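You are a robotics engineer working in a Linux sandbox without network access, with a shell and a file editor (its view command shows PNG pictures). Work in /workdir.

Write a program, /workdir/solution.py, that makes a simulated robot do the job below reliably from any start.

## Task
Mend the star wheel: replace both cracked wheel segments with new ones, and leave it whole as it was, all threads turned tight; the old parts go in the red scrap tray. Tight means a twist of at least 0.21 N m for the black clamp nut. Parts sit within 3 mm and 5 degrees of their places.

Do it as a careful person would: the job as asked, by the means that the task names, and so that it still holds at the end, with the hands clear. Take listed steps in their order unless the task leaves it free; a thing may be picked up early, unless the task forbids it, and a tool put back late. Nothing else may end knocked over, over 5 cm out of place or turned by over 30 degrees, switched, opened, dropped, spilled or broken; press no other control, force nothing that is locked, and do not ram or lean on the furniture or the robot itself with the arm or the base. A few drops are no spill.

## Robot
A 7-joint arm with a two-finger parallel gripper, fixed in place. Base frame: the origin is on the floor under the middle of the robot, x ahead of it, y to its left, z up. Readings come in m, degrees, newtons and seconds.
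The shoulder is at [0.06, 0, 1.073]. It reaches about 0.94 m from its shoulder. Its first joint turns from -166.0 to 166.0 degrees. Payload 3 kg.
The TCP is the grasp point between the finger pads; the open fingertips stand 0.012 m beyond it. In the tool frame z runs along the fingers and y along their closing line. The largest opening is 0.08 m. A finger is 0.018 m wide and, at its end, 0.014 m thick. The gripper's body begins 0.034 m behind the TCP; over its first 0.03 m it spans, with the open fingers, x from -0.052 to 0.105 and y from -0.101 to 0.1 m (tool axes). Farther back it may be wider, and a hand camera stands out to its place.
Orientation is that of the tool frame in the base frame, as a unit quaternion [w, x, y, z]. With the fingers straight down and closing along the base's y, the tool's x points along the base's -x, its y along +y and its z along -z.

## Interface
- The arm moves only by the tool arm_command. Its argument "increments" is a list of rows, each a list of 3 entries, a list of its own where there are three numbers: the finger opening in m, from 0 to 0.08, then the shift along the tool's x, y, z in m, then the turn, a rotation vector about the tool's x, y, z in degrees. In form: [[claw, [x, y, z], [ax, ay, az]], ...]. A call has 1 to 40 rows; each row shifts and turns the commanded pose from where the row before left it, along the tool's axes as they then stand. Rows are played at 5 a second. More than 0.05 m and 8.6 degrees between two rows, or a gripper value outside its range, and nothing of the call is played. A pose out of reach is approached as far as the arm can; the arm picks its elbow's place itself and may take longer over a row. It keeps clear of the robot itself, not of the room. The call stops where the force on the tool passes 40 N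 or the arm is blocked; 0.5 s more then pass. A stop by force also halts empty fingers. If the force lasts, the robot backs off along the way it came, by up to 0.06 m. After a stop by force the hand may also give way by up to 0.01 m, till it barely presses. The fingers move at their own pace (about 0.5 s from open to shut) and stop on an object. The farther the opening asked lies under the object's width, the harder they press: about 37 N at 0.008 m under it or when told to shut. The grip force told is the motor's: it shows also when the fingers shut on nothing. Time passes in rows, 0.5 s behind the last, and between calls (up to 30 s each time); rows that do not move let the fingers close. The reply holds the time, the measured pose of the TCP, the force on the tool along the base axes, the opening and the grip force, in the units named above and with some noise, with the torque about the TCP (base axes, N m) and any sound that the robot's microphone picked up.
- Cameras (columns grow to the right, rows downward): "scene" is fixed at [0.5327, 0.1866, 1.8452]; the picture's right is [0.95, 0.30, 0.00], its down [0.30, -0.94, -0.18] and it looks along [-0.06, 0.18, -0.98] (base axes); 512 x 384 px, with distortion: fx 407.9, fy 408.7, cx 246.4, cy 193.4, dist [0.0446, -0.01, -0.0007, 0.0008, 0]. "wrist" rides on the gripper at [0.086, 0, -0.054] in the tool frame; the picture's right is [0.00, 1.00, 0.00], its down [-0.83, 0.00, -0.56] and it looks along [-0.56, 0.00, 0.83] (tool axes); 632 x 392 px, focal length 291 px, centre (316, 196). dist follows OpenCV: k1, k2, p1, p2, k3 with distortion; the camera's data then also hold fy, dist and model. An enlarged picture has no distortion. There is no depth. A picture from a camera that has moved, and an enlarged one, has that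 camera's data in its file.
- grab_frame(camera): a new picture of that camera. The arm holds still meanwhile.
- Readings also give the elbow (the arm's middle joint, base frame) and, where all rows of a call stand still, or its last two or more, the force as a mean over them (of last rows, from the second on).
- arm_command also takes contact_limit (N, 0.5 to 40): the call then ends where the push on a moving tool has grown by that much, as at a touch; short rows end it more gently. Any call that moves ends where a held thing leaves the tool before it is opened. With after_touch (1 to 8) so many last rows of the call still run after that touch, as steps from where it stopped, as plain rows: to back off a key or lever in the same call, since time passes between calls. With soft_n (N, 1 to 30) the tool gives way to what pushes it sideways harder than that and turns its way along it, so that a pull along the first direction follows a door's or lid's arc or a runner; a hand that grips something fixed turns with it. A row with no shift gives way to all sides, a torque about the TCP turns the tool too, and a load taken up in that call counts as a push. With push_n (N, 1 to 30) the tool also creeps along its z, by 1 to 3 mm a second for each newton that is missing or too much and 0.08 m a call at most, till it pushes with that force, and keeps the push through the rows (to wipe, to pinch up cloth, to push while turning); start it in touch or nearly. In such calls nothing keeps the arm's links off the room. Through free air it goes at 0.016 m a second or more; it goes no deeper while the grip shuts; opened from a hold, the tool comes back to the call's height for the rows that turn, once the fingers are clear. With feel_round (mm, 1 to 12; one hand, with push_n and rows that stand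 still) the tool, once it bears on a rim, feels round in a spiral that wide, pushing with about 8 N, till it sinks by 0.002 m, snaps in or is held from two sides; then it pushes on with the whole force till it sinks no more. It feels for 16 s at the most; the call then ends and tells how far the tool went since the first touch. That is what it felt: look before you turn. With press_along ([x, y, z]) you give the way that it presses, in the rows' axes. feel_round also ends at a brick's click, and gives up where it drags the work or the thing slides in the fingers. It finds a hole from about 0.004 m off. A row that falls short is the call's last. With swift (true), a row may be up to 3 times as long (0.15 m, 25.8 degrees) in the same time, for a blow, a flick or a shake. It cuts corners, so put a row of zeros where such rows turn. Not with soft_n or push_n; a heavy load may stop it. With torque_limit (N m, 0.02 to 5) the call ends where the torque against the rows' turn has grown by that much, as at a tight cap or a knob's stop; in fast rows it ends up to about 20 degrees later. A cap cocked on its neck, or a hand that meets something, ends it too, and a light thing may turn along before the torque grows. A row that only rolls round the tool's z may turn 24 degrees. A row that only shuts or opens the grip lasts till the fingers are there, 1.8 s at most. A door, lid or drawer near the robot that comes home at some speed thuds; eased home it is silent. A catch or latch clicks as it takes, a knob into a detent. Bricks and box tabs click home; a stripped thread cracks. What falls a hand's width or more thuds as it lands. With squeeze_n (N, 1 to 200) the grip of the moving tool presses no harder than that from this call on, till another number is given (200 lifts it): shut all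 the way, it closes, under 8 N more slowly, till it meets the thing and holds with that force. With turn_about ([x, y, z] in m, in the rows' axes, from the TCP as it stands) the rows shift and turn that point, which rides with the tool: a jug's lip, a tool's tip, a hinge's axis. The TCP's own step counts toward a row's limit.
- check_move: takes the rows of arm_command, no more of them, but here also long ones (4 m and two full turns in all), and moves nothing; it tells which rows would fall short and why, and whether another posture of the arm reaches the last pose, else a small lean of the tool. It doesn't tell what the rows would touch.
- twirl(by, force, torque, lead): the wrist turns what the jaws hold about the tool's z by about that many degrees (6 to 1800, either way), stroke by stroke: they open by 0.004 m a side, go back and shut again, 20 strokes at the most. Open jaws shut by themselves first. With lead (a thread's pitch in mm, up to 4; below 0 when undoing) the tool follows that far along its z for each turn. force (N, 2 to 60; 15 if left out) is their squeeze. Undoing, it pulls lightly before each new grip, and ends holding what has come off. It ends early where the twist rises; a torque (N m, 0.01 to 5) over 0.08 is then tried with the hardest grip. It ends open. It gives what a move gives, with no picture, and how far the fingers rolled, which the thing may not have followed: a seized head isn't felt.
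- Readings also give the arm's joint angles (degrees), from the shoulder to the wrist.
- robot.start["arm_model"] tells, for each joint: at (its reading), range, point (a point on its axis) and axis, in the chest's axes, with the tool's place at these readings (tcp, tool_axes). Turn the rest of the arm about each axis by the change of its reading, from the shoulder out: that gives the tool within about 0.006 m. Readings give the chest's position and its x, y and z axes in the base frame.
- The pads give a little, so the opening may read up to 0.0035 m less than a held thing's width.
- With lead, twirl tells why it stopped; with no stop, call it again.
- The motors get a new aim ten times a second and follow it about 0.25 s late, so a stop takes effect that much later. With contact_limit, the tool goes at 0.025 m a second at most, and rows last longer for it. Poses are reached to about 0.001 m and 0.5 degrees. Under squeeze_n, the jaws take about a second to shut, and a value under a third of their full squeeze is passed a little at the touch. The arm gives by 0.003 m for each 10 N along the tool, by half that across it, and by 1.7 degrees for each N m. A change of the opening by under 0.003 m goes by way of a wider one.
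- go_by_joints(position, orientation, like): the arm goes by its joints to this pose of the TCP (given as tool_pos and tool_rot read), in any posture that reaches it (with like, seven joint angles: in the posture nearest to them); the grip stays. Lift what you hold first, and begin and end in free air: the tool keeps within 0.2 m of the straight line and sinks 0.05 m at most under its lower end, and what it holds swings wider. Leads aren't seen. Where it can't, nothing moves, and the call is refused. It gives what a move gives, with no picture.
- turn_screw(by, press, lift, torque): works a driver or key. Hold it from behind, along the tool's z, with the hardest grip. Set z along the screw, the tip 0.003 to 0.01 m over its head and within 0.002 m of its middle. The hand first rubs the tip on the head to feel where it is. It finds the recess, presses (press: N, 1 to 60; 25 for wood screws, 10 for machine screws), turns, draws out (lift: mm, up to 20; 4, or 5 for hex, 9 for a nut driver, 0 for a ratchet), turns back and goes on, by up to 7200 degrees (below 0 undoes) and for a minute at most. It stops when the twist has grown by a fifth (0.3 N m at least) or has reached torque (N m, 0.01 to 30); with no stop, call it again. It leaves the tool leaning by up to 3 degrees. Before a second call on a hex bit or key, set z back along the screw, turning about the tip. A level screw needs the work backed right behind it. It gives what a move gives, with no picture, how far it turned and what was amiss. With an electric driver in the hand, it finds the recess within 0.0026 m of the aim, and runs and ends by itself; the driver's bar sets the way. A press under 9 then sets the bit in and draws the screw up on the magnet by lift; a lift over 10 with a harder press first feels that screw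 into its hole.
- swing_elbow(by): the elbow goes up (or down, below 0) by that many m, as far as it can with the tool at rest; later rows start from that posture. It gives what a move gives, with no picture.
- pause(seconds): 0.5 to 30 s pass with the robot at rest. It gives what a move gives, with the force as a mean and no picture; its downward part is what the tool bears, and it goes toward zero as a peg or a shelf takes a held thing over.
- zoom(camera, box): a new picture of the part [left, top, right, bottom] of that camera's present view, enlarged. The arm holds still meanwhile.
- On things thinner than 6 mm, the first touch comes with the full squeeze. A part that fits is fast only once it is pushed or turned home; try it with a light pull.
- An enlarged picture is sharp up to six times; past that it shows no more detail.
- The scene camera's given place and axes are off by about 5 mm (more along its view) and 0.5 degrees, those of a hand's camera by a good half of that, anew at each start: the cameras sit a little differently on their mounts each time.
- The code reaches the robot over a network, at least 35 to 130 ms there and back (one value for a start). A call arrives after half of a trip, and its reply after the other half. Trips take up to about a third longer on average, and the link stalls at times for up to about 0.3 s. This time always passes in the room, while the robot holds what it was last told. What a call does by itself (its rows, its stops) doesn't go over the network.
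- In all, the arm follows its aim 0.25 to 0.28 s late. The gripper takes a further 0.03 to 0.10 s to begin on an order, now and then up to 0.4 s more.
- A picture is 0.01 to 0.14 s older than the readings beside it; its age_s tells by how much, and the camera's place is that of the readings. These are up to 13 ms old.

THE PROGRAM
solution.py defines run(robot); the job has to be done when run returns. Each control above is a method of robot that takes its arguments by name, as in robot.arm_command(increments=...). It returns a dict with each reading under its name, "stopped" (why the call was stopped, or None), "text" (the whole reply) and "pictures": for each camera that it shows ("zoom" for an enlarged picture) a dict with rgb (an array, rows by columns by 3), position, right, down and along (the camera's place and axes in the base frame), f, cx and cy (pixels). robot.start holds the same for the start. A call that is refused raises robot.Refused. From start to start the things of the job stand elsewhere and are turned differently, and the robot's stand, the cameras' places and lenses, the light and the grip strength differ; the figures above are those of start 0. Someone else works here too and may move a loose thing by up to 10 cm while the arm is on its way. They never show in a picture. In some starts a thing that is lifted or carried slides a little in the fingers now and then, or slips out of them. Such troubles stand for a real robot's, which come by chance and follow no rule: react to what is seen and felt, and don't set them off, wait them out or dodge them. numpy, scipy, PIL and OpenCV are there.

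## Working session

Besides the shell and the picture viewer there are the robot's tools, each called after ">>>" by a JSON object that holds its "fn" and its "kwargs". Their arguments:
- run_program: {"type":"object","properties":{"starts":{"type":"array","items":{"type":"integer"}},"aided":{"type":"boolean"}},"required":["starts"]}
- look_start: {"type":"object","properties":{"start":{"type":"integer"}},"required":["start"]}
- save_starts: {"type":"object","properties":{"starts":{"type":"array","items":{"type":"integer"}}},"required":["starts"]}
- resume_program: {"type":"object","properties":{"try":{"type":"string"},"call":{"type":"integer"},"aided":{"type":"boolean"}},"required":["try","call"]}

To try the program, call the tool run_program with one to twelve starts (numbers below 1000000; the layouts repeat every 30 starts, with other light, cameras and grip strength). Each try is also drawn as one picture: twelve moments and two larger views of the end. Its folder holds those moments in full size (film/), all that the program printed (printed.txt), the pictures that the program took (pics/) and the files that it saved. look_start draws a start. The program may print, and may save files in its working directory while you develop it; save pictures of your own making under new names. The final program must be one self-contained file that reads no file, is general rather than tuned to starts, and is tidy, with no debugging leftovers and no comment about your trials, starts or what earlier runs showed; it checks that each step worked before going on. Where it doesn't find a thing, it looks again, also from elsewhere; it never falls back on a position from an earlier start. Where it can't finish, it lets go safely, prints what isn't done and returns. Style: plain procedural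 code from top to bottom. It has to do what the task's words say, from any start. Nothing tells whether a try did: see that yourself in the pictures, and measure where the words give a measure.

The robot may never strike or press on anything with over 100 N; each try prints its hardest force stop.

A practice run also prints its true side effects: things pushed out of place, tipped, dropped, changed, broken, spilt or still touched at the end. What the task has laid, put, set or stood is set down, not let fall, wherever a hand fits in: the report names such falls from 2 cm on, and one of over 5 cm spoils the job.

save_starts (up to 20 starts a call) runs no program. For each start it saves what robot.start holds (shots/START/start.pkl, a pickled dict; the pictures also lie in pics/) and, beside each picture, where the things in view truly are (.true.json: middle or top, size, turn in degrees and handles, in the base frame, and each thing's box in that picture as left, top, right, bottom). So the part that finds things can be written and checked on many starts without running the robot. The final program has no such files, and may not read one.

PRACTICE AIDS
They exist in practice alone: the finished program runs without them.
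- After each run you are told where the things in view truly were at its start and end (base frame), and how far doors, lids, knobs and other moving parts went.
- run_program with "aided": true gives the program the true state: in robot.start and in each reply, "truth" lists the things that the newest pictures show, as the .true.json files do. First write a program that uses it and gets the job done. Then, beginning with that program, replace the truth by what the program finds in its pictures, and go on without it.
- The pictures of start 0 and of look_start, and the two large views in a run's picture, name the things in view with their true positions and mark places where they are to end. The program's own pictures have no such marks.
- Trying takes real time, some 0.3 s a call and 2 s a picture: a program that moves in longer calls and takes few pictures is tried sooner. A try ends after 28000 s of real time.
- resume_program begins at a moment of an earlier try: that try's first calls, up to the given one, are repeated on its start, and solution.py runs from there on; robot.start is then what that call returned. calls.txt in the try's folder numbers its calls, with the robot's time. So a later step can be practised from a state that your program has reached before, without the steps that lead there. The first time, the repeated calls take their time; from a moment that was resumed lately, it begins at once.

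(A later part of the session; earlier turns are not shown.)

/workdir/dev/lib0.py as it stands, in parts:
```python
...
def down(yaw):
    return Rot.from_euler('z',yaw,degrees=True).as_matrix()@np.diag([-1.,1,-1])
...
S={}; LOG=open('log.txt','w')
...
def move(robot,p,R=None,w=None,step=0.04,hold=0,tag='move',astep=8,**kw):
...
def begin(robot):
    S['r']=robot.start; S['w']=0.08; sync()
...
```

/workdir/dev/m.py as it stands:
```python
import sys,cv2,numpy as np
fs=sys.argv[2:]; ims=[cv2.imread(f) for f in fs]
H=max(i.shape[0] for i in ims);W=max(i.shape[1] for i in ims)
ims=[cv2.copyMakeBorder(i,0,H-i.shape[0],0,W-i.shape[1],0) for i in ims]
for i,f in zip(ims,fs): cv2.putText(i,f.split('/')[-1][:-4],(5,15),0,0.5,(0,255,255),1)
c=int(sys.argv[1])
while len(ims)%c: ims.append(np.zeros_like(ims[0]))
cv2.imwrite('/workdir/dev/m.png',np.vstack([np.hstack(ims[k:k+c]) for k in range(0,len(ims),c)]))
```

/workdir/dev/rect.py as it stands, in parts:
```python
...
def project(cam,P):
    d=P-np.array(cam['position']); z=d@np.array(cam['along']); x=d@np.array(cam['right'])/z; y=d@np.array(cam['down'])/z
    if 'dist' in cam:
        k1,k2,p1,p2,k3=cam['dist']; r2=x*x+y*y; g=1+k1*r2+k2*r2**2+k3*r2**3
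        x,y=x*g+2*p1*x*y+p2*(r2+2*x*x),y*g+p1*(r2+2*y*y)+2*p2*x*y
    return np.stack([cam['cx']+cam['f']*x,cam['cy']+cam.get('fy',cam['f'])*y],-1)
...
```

>>> {"fn": "run_program", "kwargs": {"starts": [0], "aided": true}}

```text
start 0: the program ran to its end; ended at 550 s after 402 calls; force stops 2, the hardest at 54 N; side effects: sw cracked0 is still touched; picture: runs/008_start0/film.png
truly, at the start (base frame, m): blue wheel segment middle [0.629, 0.488, 0.81], turned -45.0 degrees; blue wheel segment middle [0.494, 0.651, 0.748], turned -105.0 degrees; blue wheel segment middle [0.271, 0.58, 0.748], turned -80.0 degrees; blue wheel segment middle [0.629, 0.368, 0.81], turned -135.0 degrees; round clamp plate middle [0.569, 0.428, 0.846], turned -45.0 degrees; black clamp nut middle [0.6, 0.459, 0.836], turned -45.0 degrees; black clamp nut middle [0.527, 0.439, 0.836], turned -45.0 degrees; black clamp nut middle [0.581, 0.385, 0.836], turned -45.0 degrees; cracked wheel segment middle [0.509, 0.488, 0.81], turned 45.0 degrees; cracked wheel segment middle [0.509, 0.368, 0.81], turned 135.0 degrees; red scrap tray top [0.781, 0.216, 0.744], turned -45.0 degrees
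truly, at the end (base frame, m): blue wheel segment middle [0.63, 0.488, 0.81], turned -45.0 degrees; blue wheel segment middle [0.494, 0.651, 0.748], turned -105.0 degrees; blue wheel segment middle [0.271, 0.58, 0.748], turned -80.0 degrees; blue wheel segment middle [0.629, 0.368, 0.81], turned -135.0 degrees; round clamp plate middle [0.286, 0.77, 0.768], turned -45.0 degrees; black clamp nut middle [0.706, 0.055, 0.75], turned -33.0 degrees; black clamp nut middle [0.609, 0.156, 0.75], turned 18.0 degrees; black clamp nut middle [0.658, 0.107, 0.75], turned -99.0 degrees; cracked wheel segment middle [0.511, 0.487, 0.821], turned 45.0 degrees; cracked wheel segment middle [0.51, 0.368, 0.81], turned 135.0 degrees; red scrap tray top [0.781, 0.216, 0.744], turned -45.0 degrees; leaflet middle [0.815, 0.654, 0.873], turned -42.0 degrees
10 -10.21 [0.5267, 0.4394, 0.8491] 0.0 ([0.527, 0.439, 0.84], -67.0, 0)
11 -7.7 [0.527, 0.4396, 0.8505] 0.0 ([0.527, 0.439, 0.84], 30.0, 0)
12 -8.49 [0.5268, 0.4395, 0.8501] 0.0001 ([0.527, 0.439, 0.841], 126.0, 0)
13 -9.12 [0.527, 0.4396, 0.8501] 0.0 ([0.527, 0.439, 0.841], -138.0, 0)
14 -10.48 [0.5264, 0.4393, 0.8507] 0.0 ([0.527, 0.439, 0.841], -42.0, 0)
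15 -7.46 [0.5271, 0.4396, 0.8516] 0.0001 ([0.527, 0.439, 0.842], 54.0, 0)
16 -8.3 [0.5266, 0.4393, 0.8519] 0.0 ([0.527, 0.439, 0.842], 150.0, 0)
17 -5.01 [0.5272, 0.4397, 0.8521] 0.0 ([0.527, 0.439, 0.842], -113.0, 0)
18 -7.53 [0.5266, 0.4393, 0.8521] 0.0 ([0.527, 0.439, 0.843], -18.0, 0)
19 -6.41 [0.5262, 0.4391, 0.8532] 0.0 ([0.527, 0.439, 0.843], 78.0, 0)
20 -7.23 [0.5264, 0.4391, 0.8534] 0.0 ([0.527, 0.439, 0.843], 174.0, 0)
21 -7.43 [0.5267, 0.4394, 0.8539] 0.0 ([0.527, 0.439, 0.844], -90.0, 0)
22 0.07 [0.5268, 0.439, 0.858] 0.0038 ([0.527, 0.439, 0.848], 6.0, 0)
off after 23
off after 23
off after 23
```

```bash
cd /workdir; R=$(ls -d runs/* | tail -1); tail -24 $R/log.txt | cut -c1-260;  python3 dev/m.py 2 $(ls $R/pics/*.png | tail -6)
```

```text
move [0.6001 0.4591 0.8578] t 504.9 p [0.6003, 0.461, 0.8543] yaw 92.92 z [-0.0059  0.0083] F [1.5, 7.1, -5.6] T [-0.01, 0.1, -0.02] w 0.0292 g 36.8 j7 -42.7 None ['mean force: [-0.21, 6.49, -5.07]']
move [0.6001 0.4591 0.8538] t 505.7 p [0.6003, 0.461, 0.8543] yaw 92.92 z [-0.0087  0.0083] F [-2.1, 6.6, 0.3] T [-0.03, 0.13, -0.05] w 0.0292 g 37.1 j7 -42.7 None []
grip t 507.1 p [0.6003, 0.461, 0.8543] yaw 92.76 z [-0.0101  0.0068] F [-0.8, 0.2, 0.4] T [0.0, 0.02, 0.02] w 0.0398 g 0.0 j7 -42.7 None ['mean force: [-0.23, 0.11, -0.06]']
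move [0.6001 0.4591 0.8538] t 508.5 p [0.6017, 0.4579, 0.8541] yaw -3.67 z [-0.0057  0.0082] F [-0.2, 0.4, -0.9] T [0.04, 0.02, 0.06] w 0.0398 g 0.2 j7 44.8 None []
grip t 509.6 p [0.6015, 0.459, 0.8551] yaw -3.21 z [-0.0039  0.0021] F [0.9, 2.1, 0.2] T [0.0, 0.02, -0.03] w 0.0286 g 36.9 j7 44.8 None ['mean force: [0.54, 1.1, 0.14]']
move [0.6001 0.4591 0.8542] t 511.2 p [0.6002, 0.4597, 0.856] yaw 92.76 z [-0.003   0.0056] F [-1.0, 5.6, -0.5] T [0.05, 0.03, 0.02] w 0.0286 g 36.8 j7 -42.5 None []
move [0.6001 0.4591 0.8582] t 512.6 p [0.6018, 0.4582, 0.8596] yaw 92.76 z [-0.0015  0.0042] F [-0.3, -0.8, -0.9] T [0.02, -0.01, 0.02] w 0.0286 g 37.0 j7 -42.5 None ['mean force: [0.19, 0.31, -0.16]']
move [0.6001 0.4591 0.9182] t 515.6 p [0.6015, 0.4573, 0.9203] yaw 92.75 z [-0.0001  0.0028] F [-0.5, -0.3, 0.0] T [-0.01, 0.0, 0.0] w 0.0286 g 36.9 j7 -43.6 None []
move [0.7069 0.0568 0.9   ] t 518.6 p [0.7065, 0.0542, 0.9002] yaw 44.77 z [0.0011 0.0026] F [0.7, 0.4, -0.9] T [-0.02, 0.0, 0.0] w 0.0286 g 36.8 j7 -36.8 None []
move [0.7069 0.0568 0.77  ] t 520.2 p [0.7054, 0.0559, 0.7692] yaw 44.82 z [ 0.0026 -0.0011] F [0.1, -0.2, -0.4] T [-0.01, -0.01, 0.03] w 0.0286 g 37.0 j7 -35.1 None []
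move [0.7069 0.0568 0.74  ] t 521.6 p [0.7066, 0.0562, 0.7618] yaw 44.82 z [0.0018 0.0008] F [-0.2, -0.2, 0.2] T [0.05, -0.01, 0.01] w 0.0286 g 36.7 j7 -35.0 stopped in row 4: the force on the tool changed by as much as was asked; the commanded pose now lies o
grip t 522.6 p [0.7066, 0.0562, 0.7618] yaw 44.82 z [0.0018 0.0008] F [0.0, 0.8, 0.5] T [-0.02, 0.01, 0.01] w 0.0503 g 0.0 j7 -35.0 None ['mean force: [0.24, 0.04, 0.29]']
move [0.7069 0.0568 0.93  ] t 524.4 p [0.7074, 0.0567, 0.9288] yaw 44.92 z [0.0011 0.0026] F [-0.5, 0.4, -0.7] T [0.01, 0.01, -0.01] w 0.0503 g 0.1 j7 -36.8 None []
move [0.569 0.428 0.93 ] t 527.0 p [0.5699, 0.4265, 0.9317] yaw 44.77 z [ 0.0008 -0.0018] F [-0.4, 0.5, -1.2] T [0.03, 0.03, -0.02] w 0.0402 g 0.0 j7 1.6 None []
move [0.569 0.428 0.862] t 530.6 p [0.57, 0.4281, 0.8636] yaw 44.92 z [0.0018 0.0008] F [-0.2, -0.1, 0.6] T [0.05, 0.02, -0.02] w 0.0402 g 0.0 j7 2.7 None []
grip t 531.8 p [0.57, 0.4281, 0.8637] yaw 44.77 z [-0.0008  0.0018] F [0.3, 0.7, -1.8] T [0.05, -0.06, -0.03] w 0.0175 g 37.3 j7 2.7 None ['mean force: [0.26, 0.27, -0.13]']
move [0.569 0.428 0.93 ] t 535.7 p [0.5709, 0.4272, 0.9312] yaw 44.92 z [0.0018 0.0008] F [-0.2, -0.2, -3.9] T [0.0, -0.01, -0.05] w 0.0175 g 37.2 j7 1.3 None ['mean force: [0.03, 0.04, -4.58]']
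move [0.2649 0.8028 0.93  ] t 539.2 p [0.2855, 0.7727, 0.9322] yaw 45.03 z [-0.0015  0.0037] F [-1.2, -0.4, -4.3] T [0.03, 0.02, -0.02] w 0.0175 g 37.1 j7 31.5 None ['out of reach, approached as far as the arm can: row 13 (row 13: the arm is stretched; short b
move [0.2649 0.8028 0.8   ] t 540.8 p [0.286, 0.7718, 0.8039] yaw 45.03 z [-0.0023  0.0055] F [0.6, 0.1, -3.9] T [0.03, -0.01, 0.02] w 0.0175 g 37.4 j7 31.8 None []
move [0.2649 0.8028 0.74  ] t 542.6 p [0.286, 0.7708, 0.7856] yaw 45.03 z [-0.0008  0.0018] F [-0.8, -0.7, -2.6] T [0.08, -0.02, 0.06] w 0.0175 g 37.6 j7 31.1 stopped in row 6: the force on the tool changed by as much as was asked; the commanded pose now lies 
grip t 543.6 p [0.2861, 0.7708, 0.7858] yaw 45.03 z [-0.0008  0.0018] F [0.2, 0.4, -0.7] T [0.01, 0.02, -0.01] w 0.0498 g 0.0 j7 31.1 None ['mean force: [-0.03, -0.12, -0.39]']
move [0.2649 0.8028 0.93  ] t 544.6 p [0.2795, 0.7761, 0.822] yaw 45.03 z [-0.0008  0.0018] F [0.3, 0.9, -0.3] T [0.01, 0.0, 0.0] w 0.0498 g 0.0 j7 31.2 None ['out of reach, approached as far as the arm can: row 2 (row 2: the arm is stretched; short by 0.038 m
move [0.5478 0.4068 0.93  ] t 548.0 p [0.4479, 0.5358, 0.8237] yaw 47.31 z [-0.0105  0.039 ] F [-2.5, 5.5, -0.1] T [0.05, 0.02, 0.08] w 0.073 g 0.1 j7 12.0 stopped in row 10: the force on the tool passed its limit at 54 N (the readings are from after the stop)
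move [0.6298 0.4888 0.93  ] t 549.4 p [0.4616, 0.5374, 0.8409] yaw 46.48 z [-0.1192 -0.0514] F [-6.3, 1.0, 0.4] T [-0.01, 0.06, -0.16] w 0.0737 g 0.0 j7 9.6 stopped in row 3: the force on the tool passed its limit at 52 N (the readings are from after the stop)
```

View /workdir/dev/m.png

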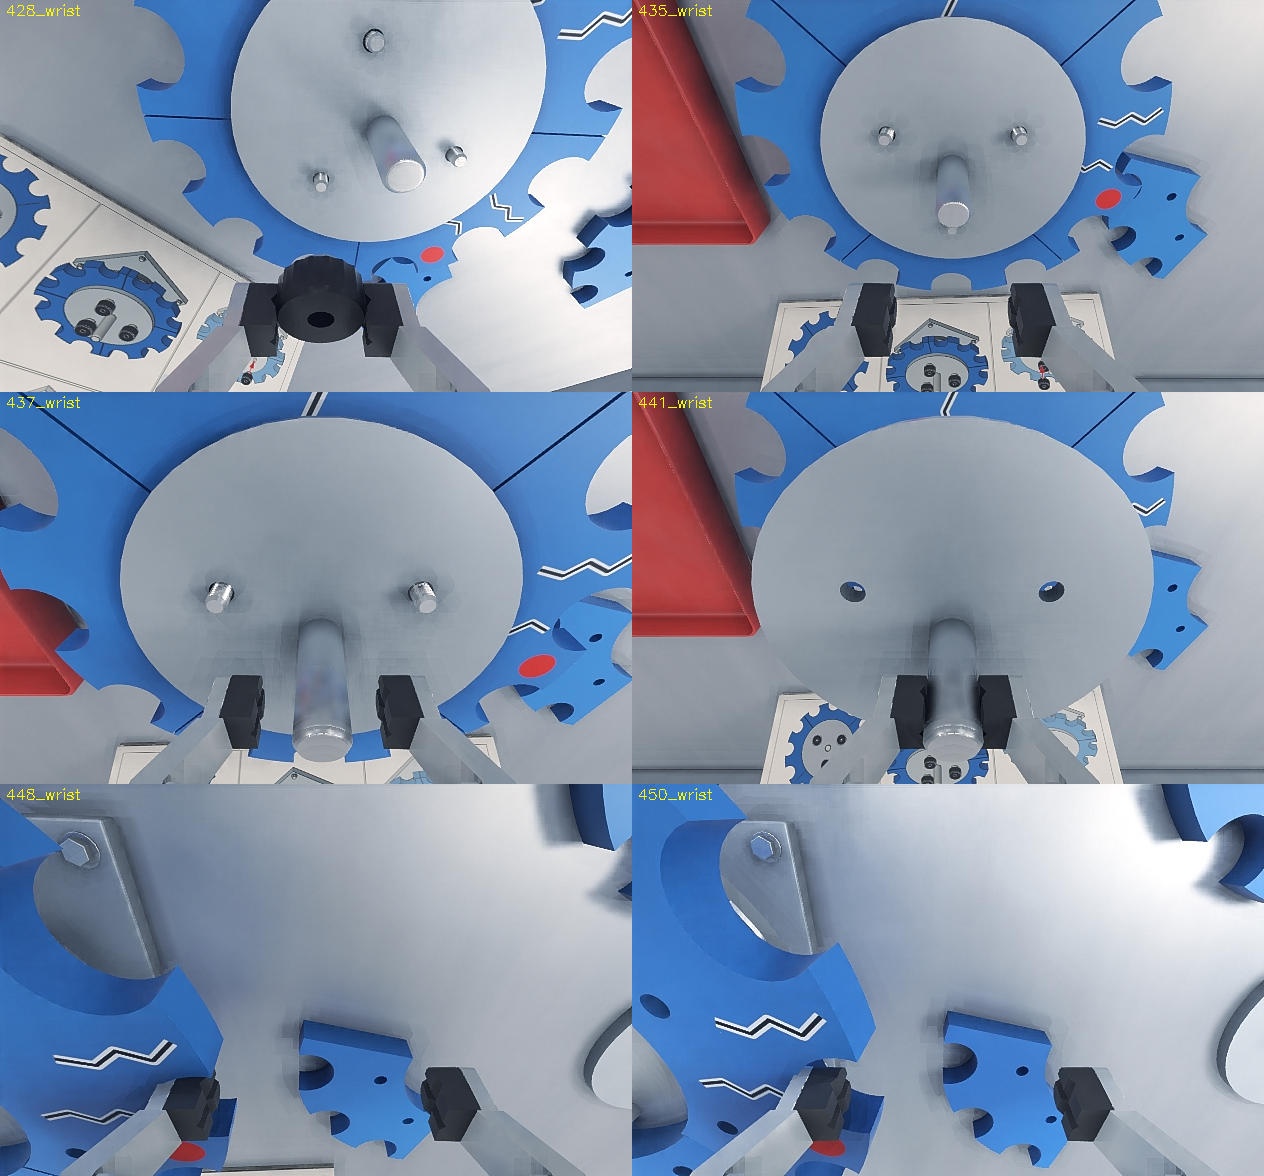

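```bash
cd /workdir; cat dev/lib0.py > solution.py; cat >> solution.py <<'E'
import time
def px(cam,P):
    d=P-cam['position']; z=d@cam['along']
    return cam['cx']+cam['f']*(d@cam['right'])/z, cam['cy']+cam['f']*(d@cam['down'])/z, z
def run(robot):
    begin(robot)
    pl=[t for t in robot.start['truth'] if 'plate' in t['name']][0]
    C=np.array(pl['centre'])*[1,1,0]; Y=pl['yaw']+90
    u=np.array([np.cos(np.radians(Y)),np.sin(np.radians(Y)),0]); v=np.cross([0,0,1],u)
    out=[]
    def snap(tag,cam='wrist',box=None):
        r=robot.grab_frame(camera=cam) if box is None else robot.zoom(camera=cam,box=box)
        out.append((tag,{k:r[k] for k in ('tool_pos','tool_rot','pictures','truth','width','joint angles')}))
    move(robot,C+[0,0,1.05],down(Y))
    for yaw,h,back,tilt in [(0,1.0,0.06,0),(0,0.93,0.02,0),(90,0.95,0.03,0),(180,0.93,0.02,0),(-90,0.95,0.03,0),(0,0.95,-0.086,20)]:
        R=down(Y+yaw)
        if yaw==-90: move(robot,C+[0,0,0.95],down(Y+30))
        move(robot,C+[0,0,h]+back*R[:,0],R@Rot.from_euler('y',tilt,degrees=True).as_matrix(),hold=1)
        snap('wheel')
    for t in robot.start['truth']:
        if 'blue' in t['name'] and t['centre'][2]<0.8:
            c=np.array(t['centre']); az=np.degrees(np.arctan2(c[1],c[0]-0.06)); R=down(az)
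            move(robot,c*[1,1,0]+[0,0,0.93]+0.04*R[:,0],R,hold=1); snap('spare')
    move(robot,C+[0,0,0.93]+0.2*v-0.1*u,down(Y))
    for ax in (v,u):
        for i in range(20):
            r=move(robot,S['p']+ax*0.0004*(1 if i<6 or i>15 else -1))
            print(round((S['p']-C)@ax*1000,1), ((np.array(r['tool_pos'])-S['p'])@np.array([u,v,[0,0,1]]).T*1000).round(1),file=LOG)
    if abs(C[0]-0.569)<0.002 and abs(C[1]-0.428)<0.002:
        cam=robot.start['pictures']['scene']
        P=np.array([0.55,0.25,1.2])
        move(robot,P,down(20))
        Rh=down(20)@Rot.from_euler('y',-90,degrees=True).as_matrix()
        for roll in (0,90,180):
            R=Rh@Rot.from_euler('z',-roll,degrees=True).as_matrix()
            move(robot,P+[0.1,0,0],R,hold=2,w=0.08 if roll else 0.04)
            x,y,z=px(cam,P+[0.1,0,0]-0.07*R[:,2])
            snap('hand','scene',[int(x-130),int(y-98),int(x+130),int(y+98)])
    pickle.dump(out,open('views.pkl','wb'))
E
```

```text
(no output)
```

>>> {"fn": "run_program", "kwargs": {"starts": [0,2,9,11], "aided": true}}

```text
start 0: the program crashed; ended at 4 s after 3 calls; force stops 0; side effects: none; picture: runs/009_start0/film.png
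truly, at the start (base frame, m): blue wheel segment middle [0.629, 0.488, 0.81], turned -45.0 degrees; blue wheel segment middle [0.494, 0.651, 0.748], turned -105.0 degrees; blue wheel segment middle [0.271, 0.58, 0.748], turned -80.0 degrees; blue wheel segment middle [0.629, 0.368, 0.81], turned -135.0 degrees; round clamp plate middle [0.569, 0.428, 0.846], turned -45.0 degrees; black clamp nut middle [0.6, 0.459, 0.836], turned -45.0 degrees; black clamp nut middle [0.527, 0.439, 0.836], turned -45.0 degrees; black clamp nut middle [0.581, 0.385, 0.836], turned -45.0 degrees; cracked wheel segment middle [0.509, 0.488, 0.81], turned 45.0 degrees; cracked wheel segment middle [0.509, 0.368, 0.81], turned 135.0 degrees; red scrap tray top [0.781, 0.216, 0.744], turned -45.0 degrees
truly, at the end (base frame, m): blue wheel segment middle [0.629, 0.488, 0.81], turned -45.0 degrees; blue wheel segment middle [0.494, 0.651, 0.748], turned -105.0 degrees; blue wheel segment middle [0.271, 0.58, 0.748], turned -80.0 degrees; blue wheel segment middle [0.629, 0.368, 0.81], turned -135.0 degrees; round clamp plate middle [0.569, 0.428, 0.846], turned -45.0 degrees; black clamp nut middle [0.6, 0.459, 0.836], turned -45.0 degrees; black clamp nut middle [0.527, 0.439, 0.836], turned -45.0 degrees; black clamp nut middle [0.581, 0.385, 0.836], turned -45.0 degrees; cracked wheel segment middle [0.509, 0.488, 0.81], turned 45.0 degrees; cracked wheel segment middle [0.509, 0.368, 0.81], turned 135.0 degrees; red scrap tray top [0.781, 0.216, 0.744], turned -45.0 degrees; red scrap tray middle [0.781, 0.216, 0.757], turned -45.0 degrees; leaflet middle [0.815, 0.654, 0.873], turned -42.0 degrees
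Traceback (most recent call last):
  File "solution.py", line 59, in run
    snap('wheel')
    ~~~~^^^^^^^^^
  File "solution.py", line 53, in snap
    out.append((tag,{k:r[k] for k in ('tool_pos','tool_rot','pictures','truth','width','joint angles')}))
                       ~^^^
KeyError: 'tool_pos'

start 2: the program crashed; ended at 3 s after 3 calls; force stops 0; side effects: none; picture: runs/009_start2/film.png
truly, at the start (base frame, m): blue wheel segment middle [0.594, 0.452, 0.81], turned -45.0 degrees; blue wheel segment middle [0.45, 0.493, 0.748], turned -153.0 degrees; blue wheel segment middle [0.18, 0.633, 0.748], turned -75.0 degrees; blue wheel segment middle [0.594, 0.333, 0.81], turned -135.0 degrees; round clamp plate middle [0.534, 0.392, 0.846], turned -45.0 degrees; black clamp nut middle [0.565, 0.424, 0.836], turned -45.0 degrees; black clamp nut middle [0.491, 0.404, 0.836], turned -45.0 degrees; black clamp nut middle [0.545, 0.35, 0.836], turned -45.0 degrees; cracked wheel segment middle [0.474, 0.452, 0.81], turned 45.0 degrees; cracked wheel segment middle [0.474, 0.333, 0.81], turned 135.0 degrees; red scrap tray top [0.746, 0.18, 0.744], turned -45.0 degrees
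truly, at the end (base frame, m): blue wheel segment middle [0.594, 0.452, 0.81], turned -45.0 degrees; blue wheel segment middle [0.45, 0.493, 0.748], turned -153.0 degrees; blue wheel segment middle [0.18, 0.633, 0.748], turned -75.0 degrees; blue wheel segment middle [0.594, 0.333, 0.81], turned -135.0 degrees; round clamp plate middle [0.534, 0.392, 0.846], turned -45.0 degrees; black clamp nut middle [0.565, 0.424, 0.836], turned -45.0 degrees; black clamp nut middle [0.491, 0.404, 0.836], turned -45.0 degrees; black clamp nut middle [0.545, 0.35, 0.836], turned -45.0 degrees; cracked wheel segment middle [0.474, 0.452, 0.81], turned 45.0 degrees; cracked wheel segment middle [0.474, 0.333, 0.81], turned 135.0 degrees; red scrap tray top [0.746, 0.18, 0.744], turned -45.0 degrees; red scrap tray middle [0.746, 0.18, 0.757], turned -45.0 degrees; leaflet middle [0.744, 0.648, 0.873], turned -54.0 degrees
Traceback (most recent call last):
  File "solution.py", line 59, in run
    snap('wheel')
    ~~~~^^^^^^^^^
  File "solution.py", line 53, in snap
    out.append((tag,{k:r[k] for k in ('tool_pos','tool_rot','pictures','truth','width','joint angles')}))
                       ~^^^
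KeyError: 'tool_pos'

start 9: the program crashed; ended at 3 s after 3 calls; force stops 0; side effects: none; picture: runs/009_start9/film.png
truly, at the start (base frame, m): blue wheel segment middle [0.558, 0.417, 0.81], turned -45.0 degrees; blue wheel segment middle [0.285, 0.556, 0.748], turned -116.0 degrees; blue wheel segment middle [0.586, 0.469, 0.748], turned -59.0 degrees; blue wheel segment middle [0.558, 0.297, 0.81], turned -135.0 degrees; round clamp plate middle [0.499, 0.357, 0.846], turned -45.0 degrees; black clamp nut middle [0.53, 0.388, 0.836], turned -45.0 degrees; black clamp nut middle [0.456, 0.368, 0.836], turned -45.0 degrees; black clamp nut middle [0.51, 0.315, 0.836], turned -45.0 degrees; cracked wheel segment middle [0.439, 0.417, 0.81], turned 45.0 degrees; cracked wheel segment middle [0.439, 0.297, 0.81], turned 135.0 degrees; red scrap tray top [0.711, 0.145, 0.744], turned -45.0 degrees
truly, at the end (base frame, m): blue wheel segment middle [0.558, 0.417, 0.81], turned -45.0 degrees; blue wheel segment middle [0.285, 0.556, 0.748], turned -116.0 degrees; blue wheel segment middle [0.586, 0.469, 0.748], turned -59.0 degrees; blue wheel segment middle [0.558, 0.297, 0.81], turned -135.0 degrees; round clamp plate middle [0.499, 0.357, 0.846], turned -45.0 degrees; black clamp nut middle [0.53, 0.388, 0.836], turned -45.0 degrees; black clamp nut middle [0.456, 0.368, 0.836], turned -45.0 degrees; black clamp nut middle [0.51, 0.315, 0.836], turned -45.0 degrees; cracked wheel segment middle [0.439, 0.417, 0.81], turned 45.0 degrees; cracked wheel segment middle [0.439, 0.297, 0.81], turned 135.0 degrees; red scrap tray top [0.711, 0.145, 0.744], turned -45.0 degrees; red scrap tray middle [0.711, 0.145, 0.757], turned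 -45.0 degrees; leaflet middle [0.708, 0.632, 0.873], turned -40.0 degrees
Traceback (most recent call last):
  File "solution.py", line 59, in run
    snap('wheel')
    ~~~~^^^^^^^^^
  File "solution.py", line 53, in snap
    out.append((tag,{k:r[k] for k in ('tool_pos','tool_rot','pictures','truth','width','joint angles')}))
                       ~^^^
KeyError: 'tool_pos'

start 11: the program crashed; ended at 4 s after 3 calls; force stops 0; side effects: none; picture: runs/009_start11/film.png
truly, at the start (base frame, m): blue wheel segment middle [0.59, 0.0, 0.81], turned -90.0 degrees; blue wheel segment middle [0.773, 0.267, 0.748], turned 160.0 degrees; blue wheel segment middle [0.486, 0.385, 0.748], turned 12.0 degrees; blue wheel segment middle [0.505, -0.085, 0.81], turned 180.0 degrees; round clamp plate middle [0.505, 0.0, 0.846], turned -90.0 degrees; black clamp nut middle [0.549, 0.0, 0.836], turned -90.0 degrees; black clamp nut middle [0.483, 0.038, 0.836], turned -90.0 degrees; black clamp nut middle [0.483, -0.038, 0.836], turned -90.0 degrees; cracked wheel segment middle [0.505, 0.085, 0.81], turned 0.0 degrees; cracked wheel segment middle [0.42, 0.0, 0.81], turned 90.0 degrees; red scrap tray top [0.505, -0.3, 0.744], turned -90.0 degrees; red scrap tray middle [0.505, -0.3, 0.757], turned -90.0 degrees
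truly, at the end (base frame, m): blue wheel segment middle [0.59, 0.0, 0.81], turned -90.0 degrees; blue wheel segment middle [0.773, 0.267, 0.748], turned 160.0 degrees; blue wheel segment middle [0.486, 0.385, 0.748], turned 12.0 degrees; blue wheel segment middle [0.505, -0.085, 0.81], turned 180.0 degrees; round clamp plate middle [0.505, 0.0, 0.846], turned -90.0 degrees; black clamp nut middle [0.549, 0.0, 0.836], turned -90.0 degrees; black clamp nut middle [0.483, 0.038, 0.836], turned -90.0 degrees; black clamp nut middle [0.483, -0.038, 0.836], turned -90.0 degrees; cracked wheel segment middle [0.505, 0.085, 0.81], turned 0.0 degrees; cracked wheel segment middle [0.42, 0.0, 0.81], turned 90.0 degrees; red scrap tray top [0.505, -0.3, 0.744], turned -90.0 degrees; red scrap tray middle [0.505, -0.3, 0.757], turned -90.0 degrees; leaflet middle [0.821, -0.122, 0.873], turned -94.0 degrees
Traceback (most recent call last):
  File "solution.py", line 59, in run
    snap('wheel')
    ~~~~^^^^^^^^^
  File "solution.py", line 53, in snap
    out.append((tag,{k:r[k] for k in ('tool_pos','tool_rot','pictures','truth','width','joint angles')}))
                       ~^^^
KeyError: 'tool_pos'
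```

```bash
cd /workdir; ls -ld --time-style=full-iso runs/* | tail -4; R=$(ls -d runs/*start0 | tail -1); grep -v ^move $R/log.txt | paste - - - - ; tail -3 $R/log.txt | cut -c1-300;  python3 dev/m.py 3 $(ls $R/pics/*zoom.png)
```

```text
drwxr-xr-x 4 agent agent 4096 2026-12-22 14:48:28.624653914 +0000 runs/009_start0
drwxr-xr-x 4 agent agent 4096 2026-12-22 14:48:28.636653914 +0000 runs/009_start11
drwxr-xr-x 4 agent agent 4096 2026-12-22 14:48:28.424653905 +0000 runs/009_start2
drwxr-xr-x 4 agent agent 4096 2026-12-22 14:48:28.236653897 +0000 runs/009_start9
move [0.569 0.428 1.05 ] t 2.1 p [0.5668, 0.4267, 1.0485] yaw 45.03 z [ 0.0008 -0.0018] F [-0.1, 0.3, -0.6] T [0.0, 0.04, 0.02] w 0.08 g 0.1 j7 -2.9 None []
move [0.5266 0.3856 1.    ] t 3.4 p [0.5264, 0.3843, 0.9985] yaw 45.03 z [ 0.0008 -0.0018] F [0.3, 0.8, -0.9] T [-0.02, -0.02, -0.02] w 0.08 g 0.1 j7 -3.9 None []ls: cannot access 'runs/009_start0/pics/*zoom.png': No such file or directory
Traceback (most recent call last):
  File "/workdir/dev/m.py", line 3, in <module>
    H=max(i.shape[0] for i in ims);W=max(i.shape[1] for i in ims)
ValueError: max() iterable argument is empty
```

View /workdir/dev/m.png

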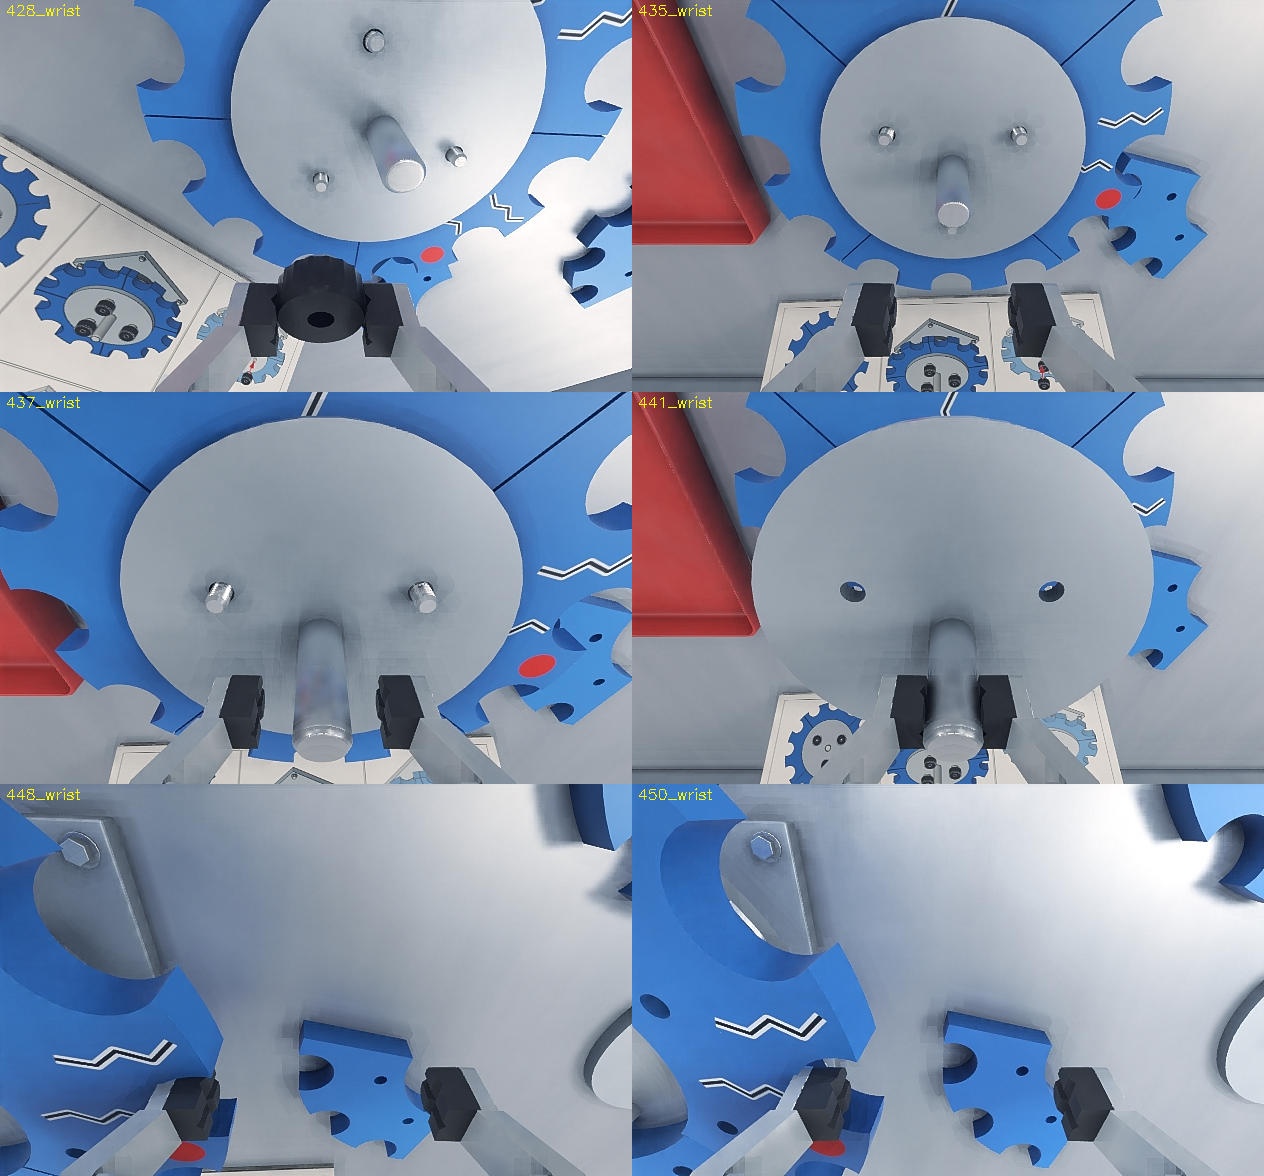

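```bash
cd /workdir; sed -i "s/{k:r\[k\] for k in ('tool_pos','tool_rot','pictures','truth','width','joint angles')}/{**S['r'],**r}/" solution.py
```

```text
(no output)
```

>>> {"fn": "run_program", "kwargs": {"starts": [0,2,9,11], "aided": true}}

```text
start 0: the program ran to its end; ended at 78 s after 66 calls; force stops 0; side effects: none; picture: runs/010_start0/film.png
truly, at the start (base frame, m): blue wheel segment middle [0.629, 0.488, 0.81], turned -45.0 degrees; blue wheel segment middle [0.494, 0.651, 0.748], turned -105.0 degrees; blue wheel segment middle [0.271, 0.58, 0.748], turned -80.0 degrees; blue wheel segment middle [0.629, 0.368, 0.81], turned -135.0 degrees; round clamp plate middle [0.569, 0.428, 0.846], turned -45.0 degrees; black clamp nut middle [0.6, 0.459, 0.836], turned -45.0 degrees; black clamp nut middle [0.527, 0.439, 0.836], turned -45.0 degrees; black clamp nut middle [0.581, 0.385, 0.836], turned -45.0 degrees; cracked wheel segment middle [0.509, 0.488, 0.81], turned 45.0 degrees; cracked wheel segment middle [0.509, 0.368, 0.81], turned 135.0 degrees; red scrap tray top [0.781, 0.216, 0.744], turned -45.0 degrees
truly, at the end (base frame, m): blue wheel segment middle [0.629, 0.488, 0.81], turned -45.0 degrees; blue wheel segment middle [0.494, 0.651, 0.748], turned -105.0 degrees; blue wheel segment middle [0.271, 0.58, 0.748], turned -80.0 degrees; blue wheel segment middle [0.629, 0.368, 0.81], turned -135.0 degrees; round clamp plate middle [0.569, 0.428, 0.846], turned -45.0 degrees; black clamp nut middle [0.6, 0.459, 0.836], turned -45.0 degrees; black clamp nut middle [0.527, 0.439, 0.836], turned -45.0 degrees; black clamp nut middle [0.581, 0.385, 0.836], turned -45.0 degrees; cracked wheel segment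 middle [0.509, 0.488, 0.81], turned 45.0 degrees; cracked wheel segment middle [0.509, 0.368, 0.81], turned 135.0 degrees; red scrap tray top [0.781, 0.216, 0.744], turned -45.0 degrees

start 2: the program ran to its end; ended at 60 s after 59 calls; force stops 0; side effects: none; picture: runs/010_start2/film.png
truly, at the start (base frame, m): blue wheel segment middle [0.594, 0.452, 0.81], turned -45.0 degrees; blue wheel segment middle [0.45, 0.493, 0.748], turned -153.0 degrees; blue wheel segment middle [0.18, 0.633, 0.748], turned -75.0 degrees; blue wheel segment middle [0.594, 0.333, 0.81], turned -135.0 degrees; round clamp plate middle [0.534, 0.392, 0.846], turned -45.0 degrees; black clamp nut middle [0.565, 0.424, 0.836], turned -45.0 degrees; black clamp nut middle [0.491, 0.404, 0.836], turned -45.0 degrees; black clamp nut middle [0.545, 0.35, 0.836], turned -45.0 degrees; cracked wheel segment middle [0.474, 0.452, 0.81], turned 45.0 degrees; cracked wheel segment middle [0.474, 0.333, 0.81], turned 135.0 degrees; red scrap tray top [0.746, 0.18, 0.744], turned -45.0 degrees
truly, at the end (base frame, m): blue wheel segment middle [0.594, 0.452, 0.81], turned -45.0 degrees; blue wheel segment middle [0.45, 0.493, 0.748], turned -153.0 degrees; blue wheel segment middle [0.18, 0.633, 0.748], turned -75.0 degrees; blue wheel segment middle [0.594, 0.333, 0.81], turned -135.0 degrees; round clamp plate middle [0.534, 0.392, 0.846], turned -45.0 degrees; black clamp nut middle [0.565, 0.424, 0.836], turned -45.0 degrees; black clamp nut middle [0.491, 0.404, 0.836], turned -45.0 degrees; black clamp nut middle [0.545, 0.35, 0.836], turned -45.0 degrees; cracked wheel segment middle [0.474, 0.452, 0.81], turned 45.0 degrees; cracked wheel segment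 middle [0.474, 0.333, 0.81], turned 135.0 degrees; red scrap tray top [0.746, 0.18, 0.744], turned -45.0 degrees

start 9: the program ran to its end; ended at 61 s after 59 calls; force stops 0; side effects: none; picture: runs/010_start9/film.png
truly, at the start (base frame, m): blue wheel segment middle [0.558, 0.417, 0.81], turned -45.0 degrees; blue wheel segment middle [0.285, 0.556, 0.748], turned -116.0 degrees; blue wheel segment middle [0.586, 0.469, 0.748], turned -59.0 degrees; blue wheel segment middle [0.558, 0.297, 0.81], turned -135.0 degrees; round clamp plate middle [0.499, 0.357, 0.846], turned -45.0 degrees; black clamp nut middle [0.53, 0.388, 0.836], turned -45.0 degrees; black clamp nut middle [0.456, 0.368, 0.836], turned -45.0 degrees; black clamp nut middle [0.51, 0.315, 0.836], turned -45.0 degrees; cracked wheel segment middle [0.439, 0.417, 0.81], turned 45.0 degrees; cracked wheel segment middle [0.439, 0.297, 0.81], turned 135.0 degrees; red scrap tray top [0.711, 0.145, 0.744], turned -45.0 degrees
truly, at the end (base frame, m): blue wheel segment middle [0.558, 0.417, 0.81], turned -45.0 degrees; blue wheel segment middle [0.285, 0.556, 0.748], turned -116.0 degrees; blue wheel segment middle [0.586, 0.469, 0.748], turned -59.0 degrees; blue wheel segment middle [0.558, 0.297, 0.81], turned -135.0 degrees; round clamp plate middle [0.499, 0.357, 0.846], turned -45.0 degrees; black clamp nut middle [0.53, 0.388, 0.836], turned -45.0 degrees; black clamp nut middle [0.456, 0.368, 0.836], turned -45.0 degrees; black clamp nut middle [0.51, 0.315, 0.836], turned -45.0 degrees; cracked wheel segment middle [0.439, 0.417, 0.81], turned 45.0 degrees; cracked wheel segment middle [0.439, 0.297, 0.81], turned 135.0 degrees; red scrap tray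 top [0.711, 0.145, 0.744], turned -45.0 degrees

start 11: the program ran to its end; ended at 61 s after 59 calls; force stops 0; side effects: none; picture: runs/010_start11/film.png
truly, at the start (base frame, m): blue wheel segment middle [0.59, 0.0, 0.81], turned -90.0 degrees; blue wheel segment middle [0.773, 0.267, 0.748], turned 160.0 degrees; blue wheel segment middle [0.486, 0.385, 0.748], turned 12.0 degrees; blue wheel segment middle [0.505, -0.085, 0.81], turned 180.0 degrees; round clamp plate middle [0.505, 0.0, 0.846], turned -90.0 degrees; black clamp nut middle [0.549, 0.0, 0.836], turned -90.0 degrees; black clamp nut middle [0.483, 0.038, 0.836], turned -90.0 degrees; black clamp nut middle [0.483, -0.038, 0.836], turned -90.0 degrees; cracked wheel segment middle [0.505, 0.085, 0.81], turned 0.0 degrees; cracked wheel segment middle [0.42, 0.0, 0.81], turned 90.0 degrees; red scrap tray top [0.505, -0.3, 0.744], turned -90.0 degrees; red scrap tray middle [0.505, -0.3, 0.757], turned -90.0 degrees
truly, at the end (base frame, m): blue wheel segment middle [0.59, 0.0, 0.81], turned -90.0 degrees; blue wheel segment middle [0.773, 0.267, 0.748], turned 160.0 degrees; blue wheel segment middle [0.486, 0.385, 0.748], turned 12.0 degrees; blue wheel segment middle [0.505, -0.085, 0.81], turned 180.0 degrees; round clamp plate middle [0.505, 0.0, 0.846], turned -90.0 degrees; black clamp nut middle [0.549, 0.0, 0.836], turned -90.0 degrees; black clamp nut middle [0.483, 0.038, 0.836], turned -90.0 degrees; black clamp nut middle [0.483, -0.038, 0.836], turned -90.0 degrees; cracked wheel segment middle [0.505, 0.085, 0.81], turned 0.0 degrees; cracked wheel segment middle [0.42, 0.0, 0.81], turned 90.0 degrees; red scrap tray top [0.505, -0.3,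 0.744], turned -90.0 degrees
```

```bash
cd /workdir; R=$(ls -d runs/*start0 | tail -1); grep -v ^move $R/log.txt | paste - - - - ; tail -3 $R/log.txt | cut -c1-300;  python3 dev/m.py 3 $(ls $R/pics/*zoom.png)
```

```text
200.4 [ 41.   42.4 -16.6]	200.8 [ 41.2  42.  -16.5]	201.2 [ 41.4  42.5 -16.7]	201.6 [ 41.5  42.1 -16.5]
202.0 [ 41.8  42.6 -16.5]	202.4 [ 41.9  42.1 -16.4]	202.0 [ 41.9  42.5 -16.4]	201.6 [ 41.9  42.9 -16.5]
201.2 [ 41.5  42.3 -16.5]	200.8 [ 41.6  42.9 -17.2]	200.4 [ 41.6  43.3 -17.1]	200.0 [ 41.2  42.6 -17.4]
199.6 [ 41.1  43.  -17.6]	199.2 [ 41.1  43.4 -17.6]	198.8 [ 41.1  43.8 -17.6]	198.4 [ 40.7  43.4 -17.5]
198.8 [ 40.8  43.8 -17.5]	199.2 [ 41.   43.4 -17.3]	199.6 [ 40.2  43.6 -17. ]	200.0 [ 40.2  43.1 -17.2]
-99.6 [ 41.   43.6 -17.7]	-99.2 [ 41.8  43.1 -17.5]	-98.8 [ 41.3  43.2 -17.5]	-98.4 [ 41.8  42.5 -17.2]
-98.0 [ 41.3  42.5 -17.2]	-97.6 [ 40.9  42.5 -17.2]	-98.0 [ 41.3  42.5 -17.2]	-98.4 [ 41.7  42.5 -17.2]
-98.8 [ 41.1  43.1 -16.5]	-99.2 [ 40.6  43.3 -16.3]	-99.6 [ 41.   43.3 -16.4]	-100.0 [ 41.4  43.3 -16.4]
-100.4 [ 40.6  43.1 -16.2]	-100.8 [ 40.9  43.  -16.4]	-101.2 [ 41.3  43.  -16.4]	-101.6 [ 41.7  43.  -16.4]
-101.2 [ 41.3  43.  -16.4]	-100.8 [ 40.9  43.  -16.4]	-100.4 [ 41.7  43.5 -16.6]	-100.0 [ 41.2  42.5 -15.1]
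move [0.65 0.25 1.2 ] t 71.0 p [0.5614, 0.2465, 1.1985] yaw 5.82 z [0.9931 0.102 ] F [0.8, -0.1, 0.6] T [-0.03, 0.01, -0.01] w 0.04 g 0.1 j7 101.7 None ['mean force: [0.2, -0.04, 0.5]']
move [0.65 0.25 1.2 ] t 74.5 p [0.5616, 0.247, 1.1976] yaw -99.19 z [0.9932 0.0992] F [-0.2, 0.9, 0.2] T [-0.01, 0.0, 0.0] w 0.0803 g 0.0 j7 33.2 None ['mean force: [-0.06, -0.04, -0.1]']
move [0.65 0.25 1.2 ] t 78.1 p [0.5618, 0.2474, 1.1976] yaw -174.11 z [0.9929 0.1034] F [-0.3, -0.2, -0.6] T [0.01, 0.03, -0.02] w 0.0803 g 0.0 j7 -45.5 None ['mean force: [0.26, -0.2, 0.04]']
```

```bash
cd /workdir; R=runs/010_start0; grep ^move $R/log.txt | head -11 | cut -c1-420;  python3 dev/m.py 3 $(ls $R/pics/*zoom.png)
```

```text
move [0.569 0.428 1.05 ] t 2.1 p [0.5668, 0.4267, 1.0485] yaw 45.03 z [ 0.0008 -0.0018] F [-0.1, 0.3, -0.6] T [0.0, 0.04, 0.02] w 0.08 g 0.1 j7 -2.9 None []
move [0.5266 0.3856 1.    ] t 3.4 p [0.5264, 0.3843, 0.9985] yaw 45.03 z [ 0.0008 -0.0018] F [0.3, 0.8, -0.9] T [-0.02, -0.02, -0.02] w 0.08 g 0.1 j7 -3.9 None []
move [0.5549 0.4139 0.93  ] t 4.9 p [0.5552, 0.4125, 0.9284] yaw 45.03 z [-0.0011 -0.0026] F [-0.8, -0.1, 0.1] T [0.02, 0.02, 0.01] w 0.08 g 0.1 j7 -2.4 None []
move [0.5902 0.4068 0.95  ] t 8.2 p [0.5911, 0.4067, 0.9503] yaw 135.08 z [0.0008 0.0018] F [-0.7, 0.0, -0.3] T [0.03, 0.0, -0.01] w 0.08 g 0.1 j7 -89.7 None []
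move [0.5831 0.4421 0.93  ] t 11.6 p [0.5835, 0.4421, 0.9288] yaw -134.72 z [ 0.0008 -0.0018] F [0.6, -0.4, -0.2] T [-0.02, -0.02, 0.02] w 0.08 g 0.0 j7 -170.7 None []
move [0.569 0.428 0.95 ] t 16.2 p [0.5685, 0.4274, 0.9511] yaw 74.72 z [0.0044 0.0008] F [0.5, -0.7, 0.5] T [0.03, -0.03, 0.0] w 0.08 g 0.1 j7 -30.4 None []
move [0.5478 0.4492 0.95  ] t 20.0 p [0.5478, 0.4487, 0.9506] yaw -44.77 z [0. 0.] F [0.6, 0.1, 0.1] T [0.02, -0.01, -0.02] w 0.08 g 0.0 j7 84.9 None []
move [0.6298 0.4888 0.95  ] t 23.0 p [0.6144, 0.4819, 0.9496] yaw 30.69 z [-0.2376 -0.1813] F [-0.4, 0.8, -0.1] T [-0.02, -0.01, -0.02] w 0.08 g 0.0 j7 11.2 None ['out of reach, approached as far as the arm can: row 11 (row 11: the arm is stretched; short by 0.009 m and 7.0 degrees)']
move [0.4718 0.6177 0.93  ] t 25.3 p [0.4958, 0.6455, 0.9215] yaw 42.04 z [ 0.06   -0.0112] F [0.9, -1.1, -0.5] T [-0.01, -0.02, 0.01] w 0.08 g 0.0 j7 17.2 None []
move [0.2573 0.5424 0.93  ] t 27.6 p [0.2706, 0.6242, 0.9066] yaw 55.81 z [ 0.0574 -0.0058] F [-0.2, 0.6, 0.5] T [-0.01, 0.0, -0.02] w 0.08 g 0.1 j7 23.0 None []
move [0.3569 0.4987 0.93  ] t 29.3 p [0.3567, 0.5573, 0.9139] yaw 30.58 z [ 0.0589 -0.0108] F [0.3, 0.0, 0.1] T [0.0, -0.04, -0.05] w 0.08 g 0.2 j7 36.7 None []
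```

View /workdir/dev/m.png

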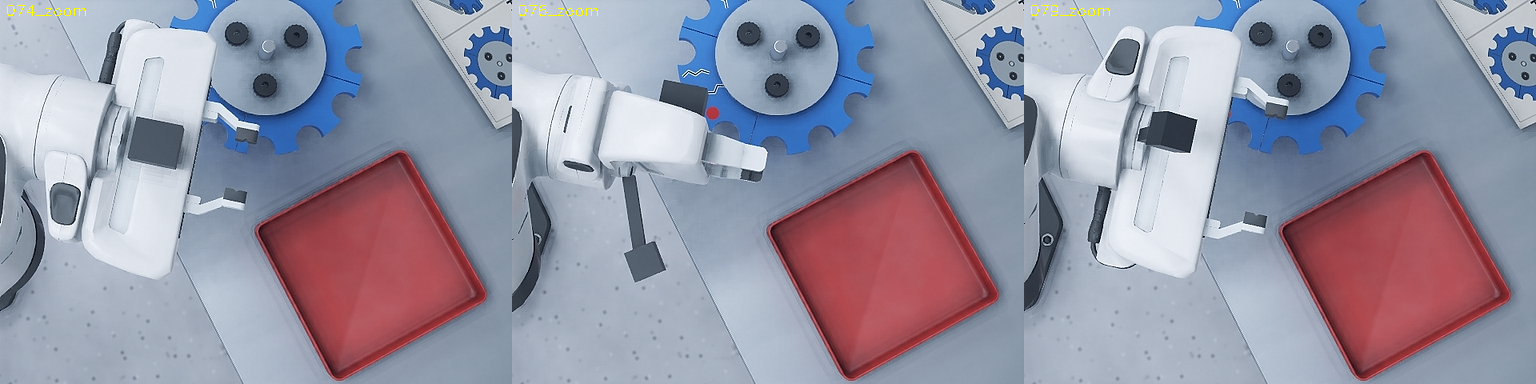

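```bash
cd /workdir; cat > dev/hand.py <<'E'
import pickle,numpy as np,cv2
from rect import project
from scipy.spatial.transform import Rotation as Rot
V=[v for t,v in pickle.load(open('runs/010_start0/views.pkl','rb')) if t=='hand']
ims=[]
for k,v in enumerate(V):
    cam=v['pictures']['zoom']; q=v['tool_rot']; R=Rot.from_quat([q[1],q[2],q[3],q[0]]).as_matrix(); p=np.array(v['tool_pos'])
    print(R.T@(cam['position']-p))
    A,Z=np.meshgrid(np.arange(-0.13,0.13,0.0004),np.arange(-0.22,0.03,0.0004),indexing='xy')
    ax=R[:,0] if k==1 else R[:,1]
    P=p+A[...,None]*ax+Z[...,None]*R[:,2]
    px=project(cam,P).astype(np.float32)
    im=cv2.remap(cam['rgb'],px[...,0],px[...,1],2)
    for a in np.arange(-0.12,0.121,0.02): im[::4,int(round((a+0.13)/0.0004))]=(255,0,0) if abs(a)<1e-6 else (255,255,0); cv2.putText(im,'%d'%round(a*1000),(int((a+0.13)/0.0004)-10,12),0,0.4,(255,0,0))
    for z in np.arange(-0.2,0.021,0.02): im[int(round((z+0.22)/0.0004)),::4]=(255,0,0) if abs(z)<1e-6 else (255,255,0); cv2.putText(im,'%d'%round(z*1000),(0,int((z+0.22)/0.0004)),0,0.4,(255,0,0))
    ims.append(im)
cv2.imwrite('dev/m.png',np.hstack(ims)[...,::-1])
E
python3 dev/hand.py; python3 -c "
import pickle
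print(pickle.load(open('/workdir/shots/0/start.pkl','rb'))['arm_model']==pickle.load(open('/workdir/shots/1/start.pkl','rb'))['arm_model'])"
```

```text
[-0.64674909 -0.06589482  0.00246526]
[ 0.06761209 -0.64751766  0.00431431]
[0.64756383 0.06769464 0.00278157]
False
```

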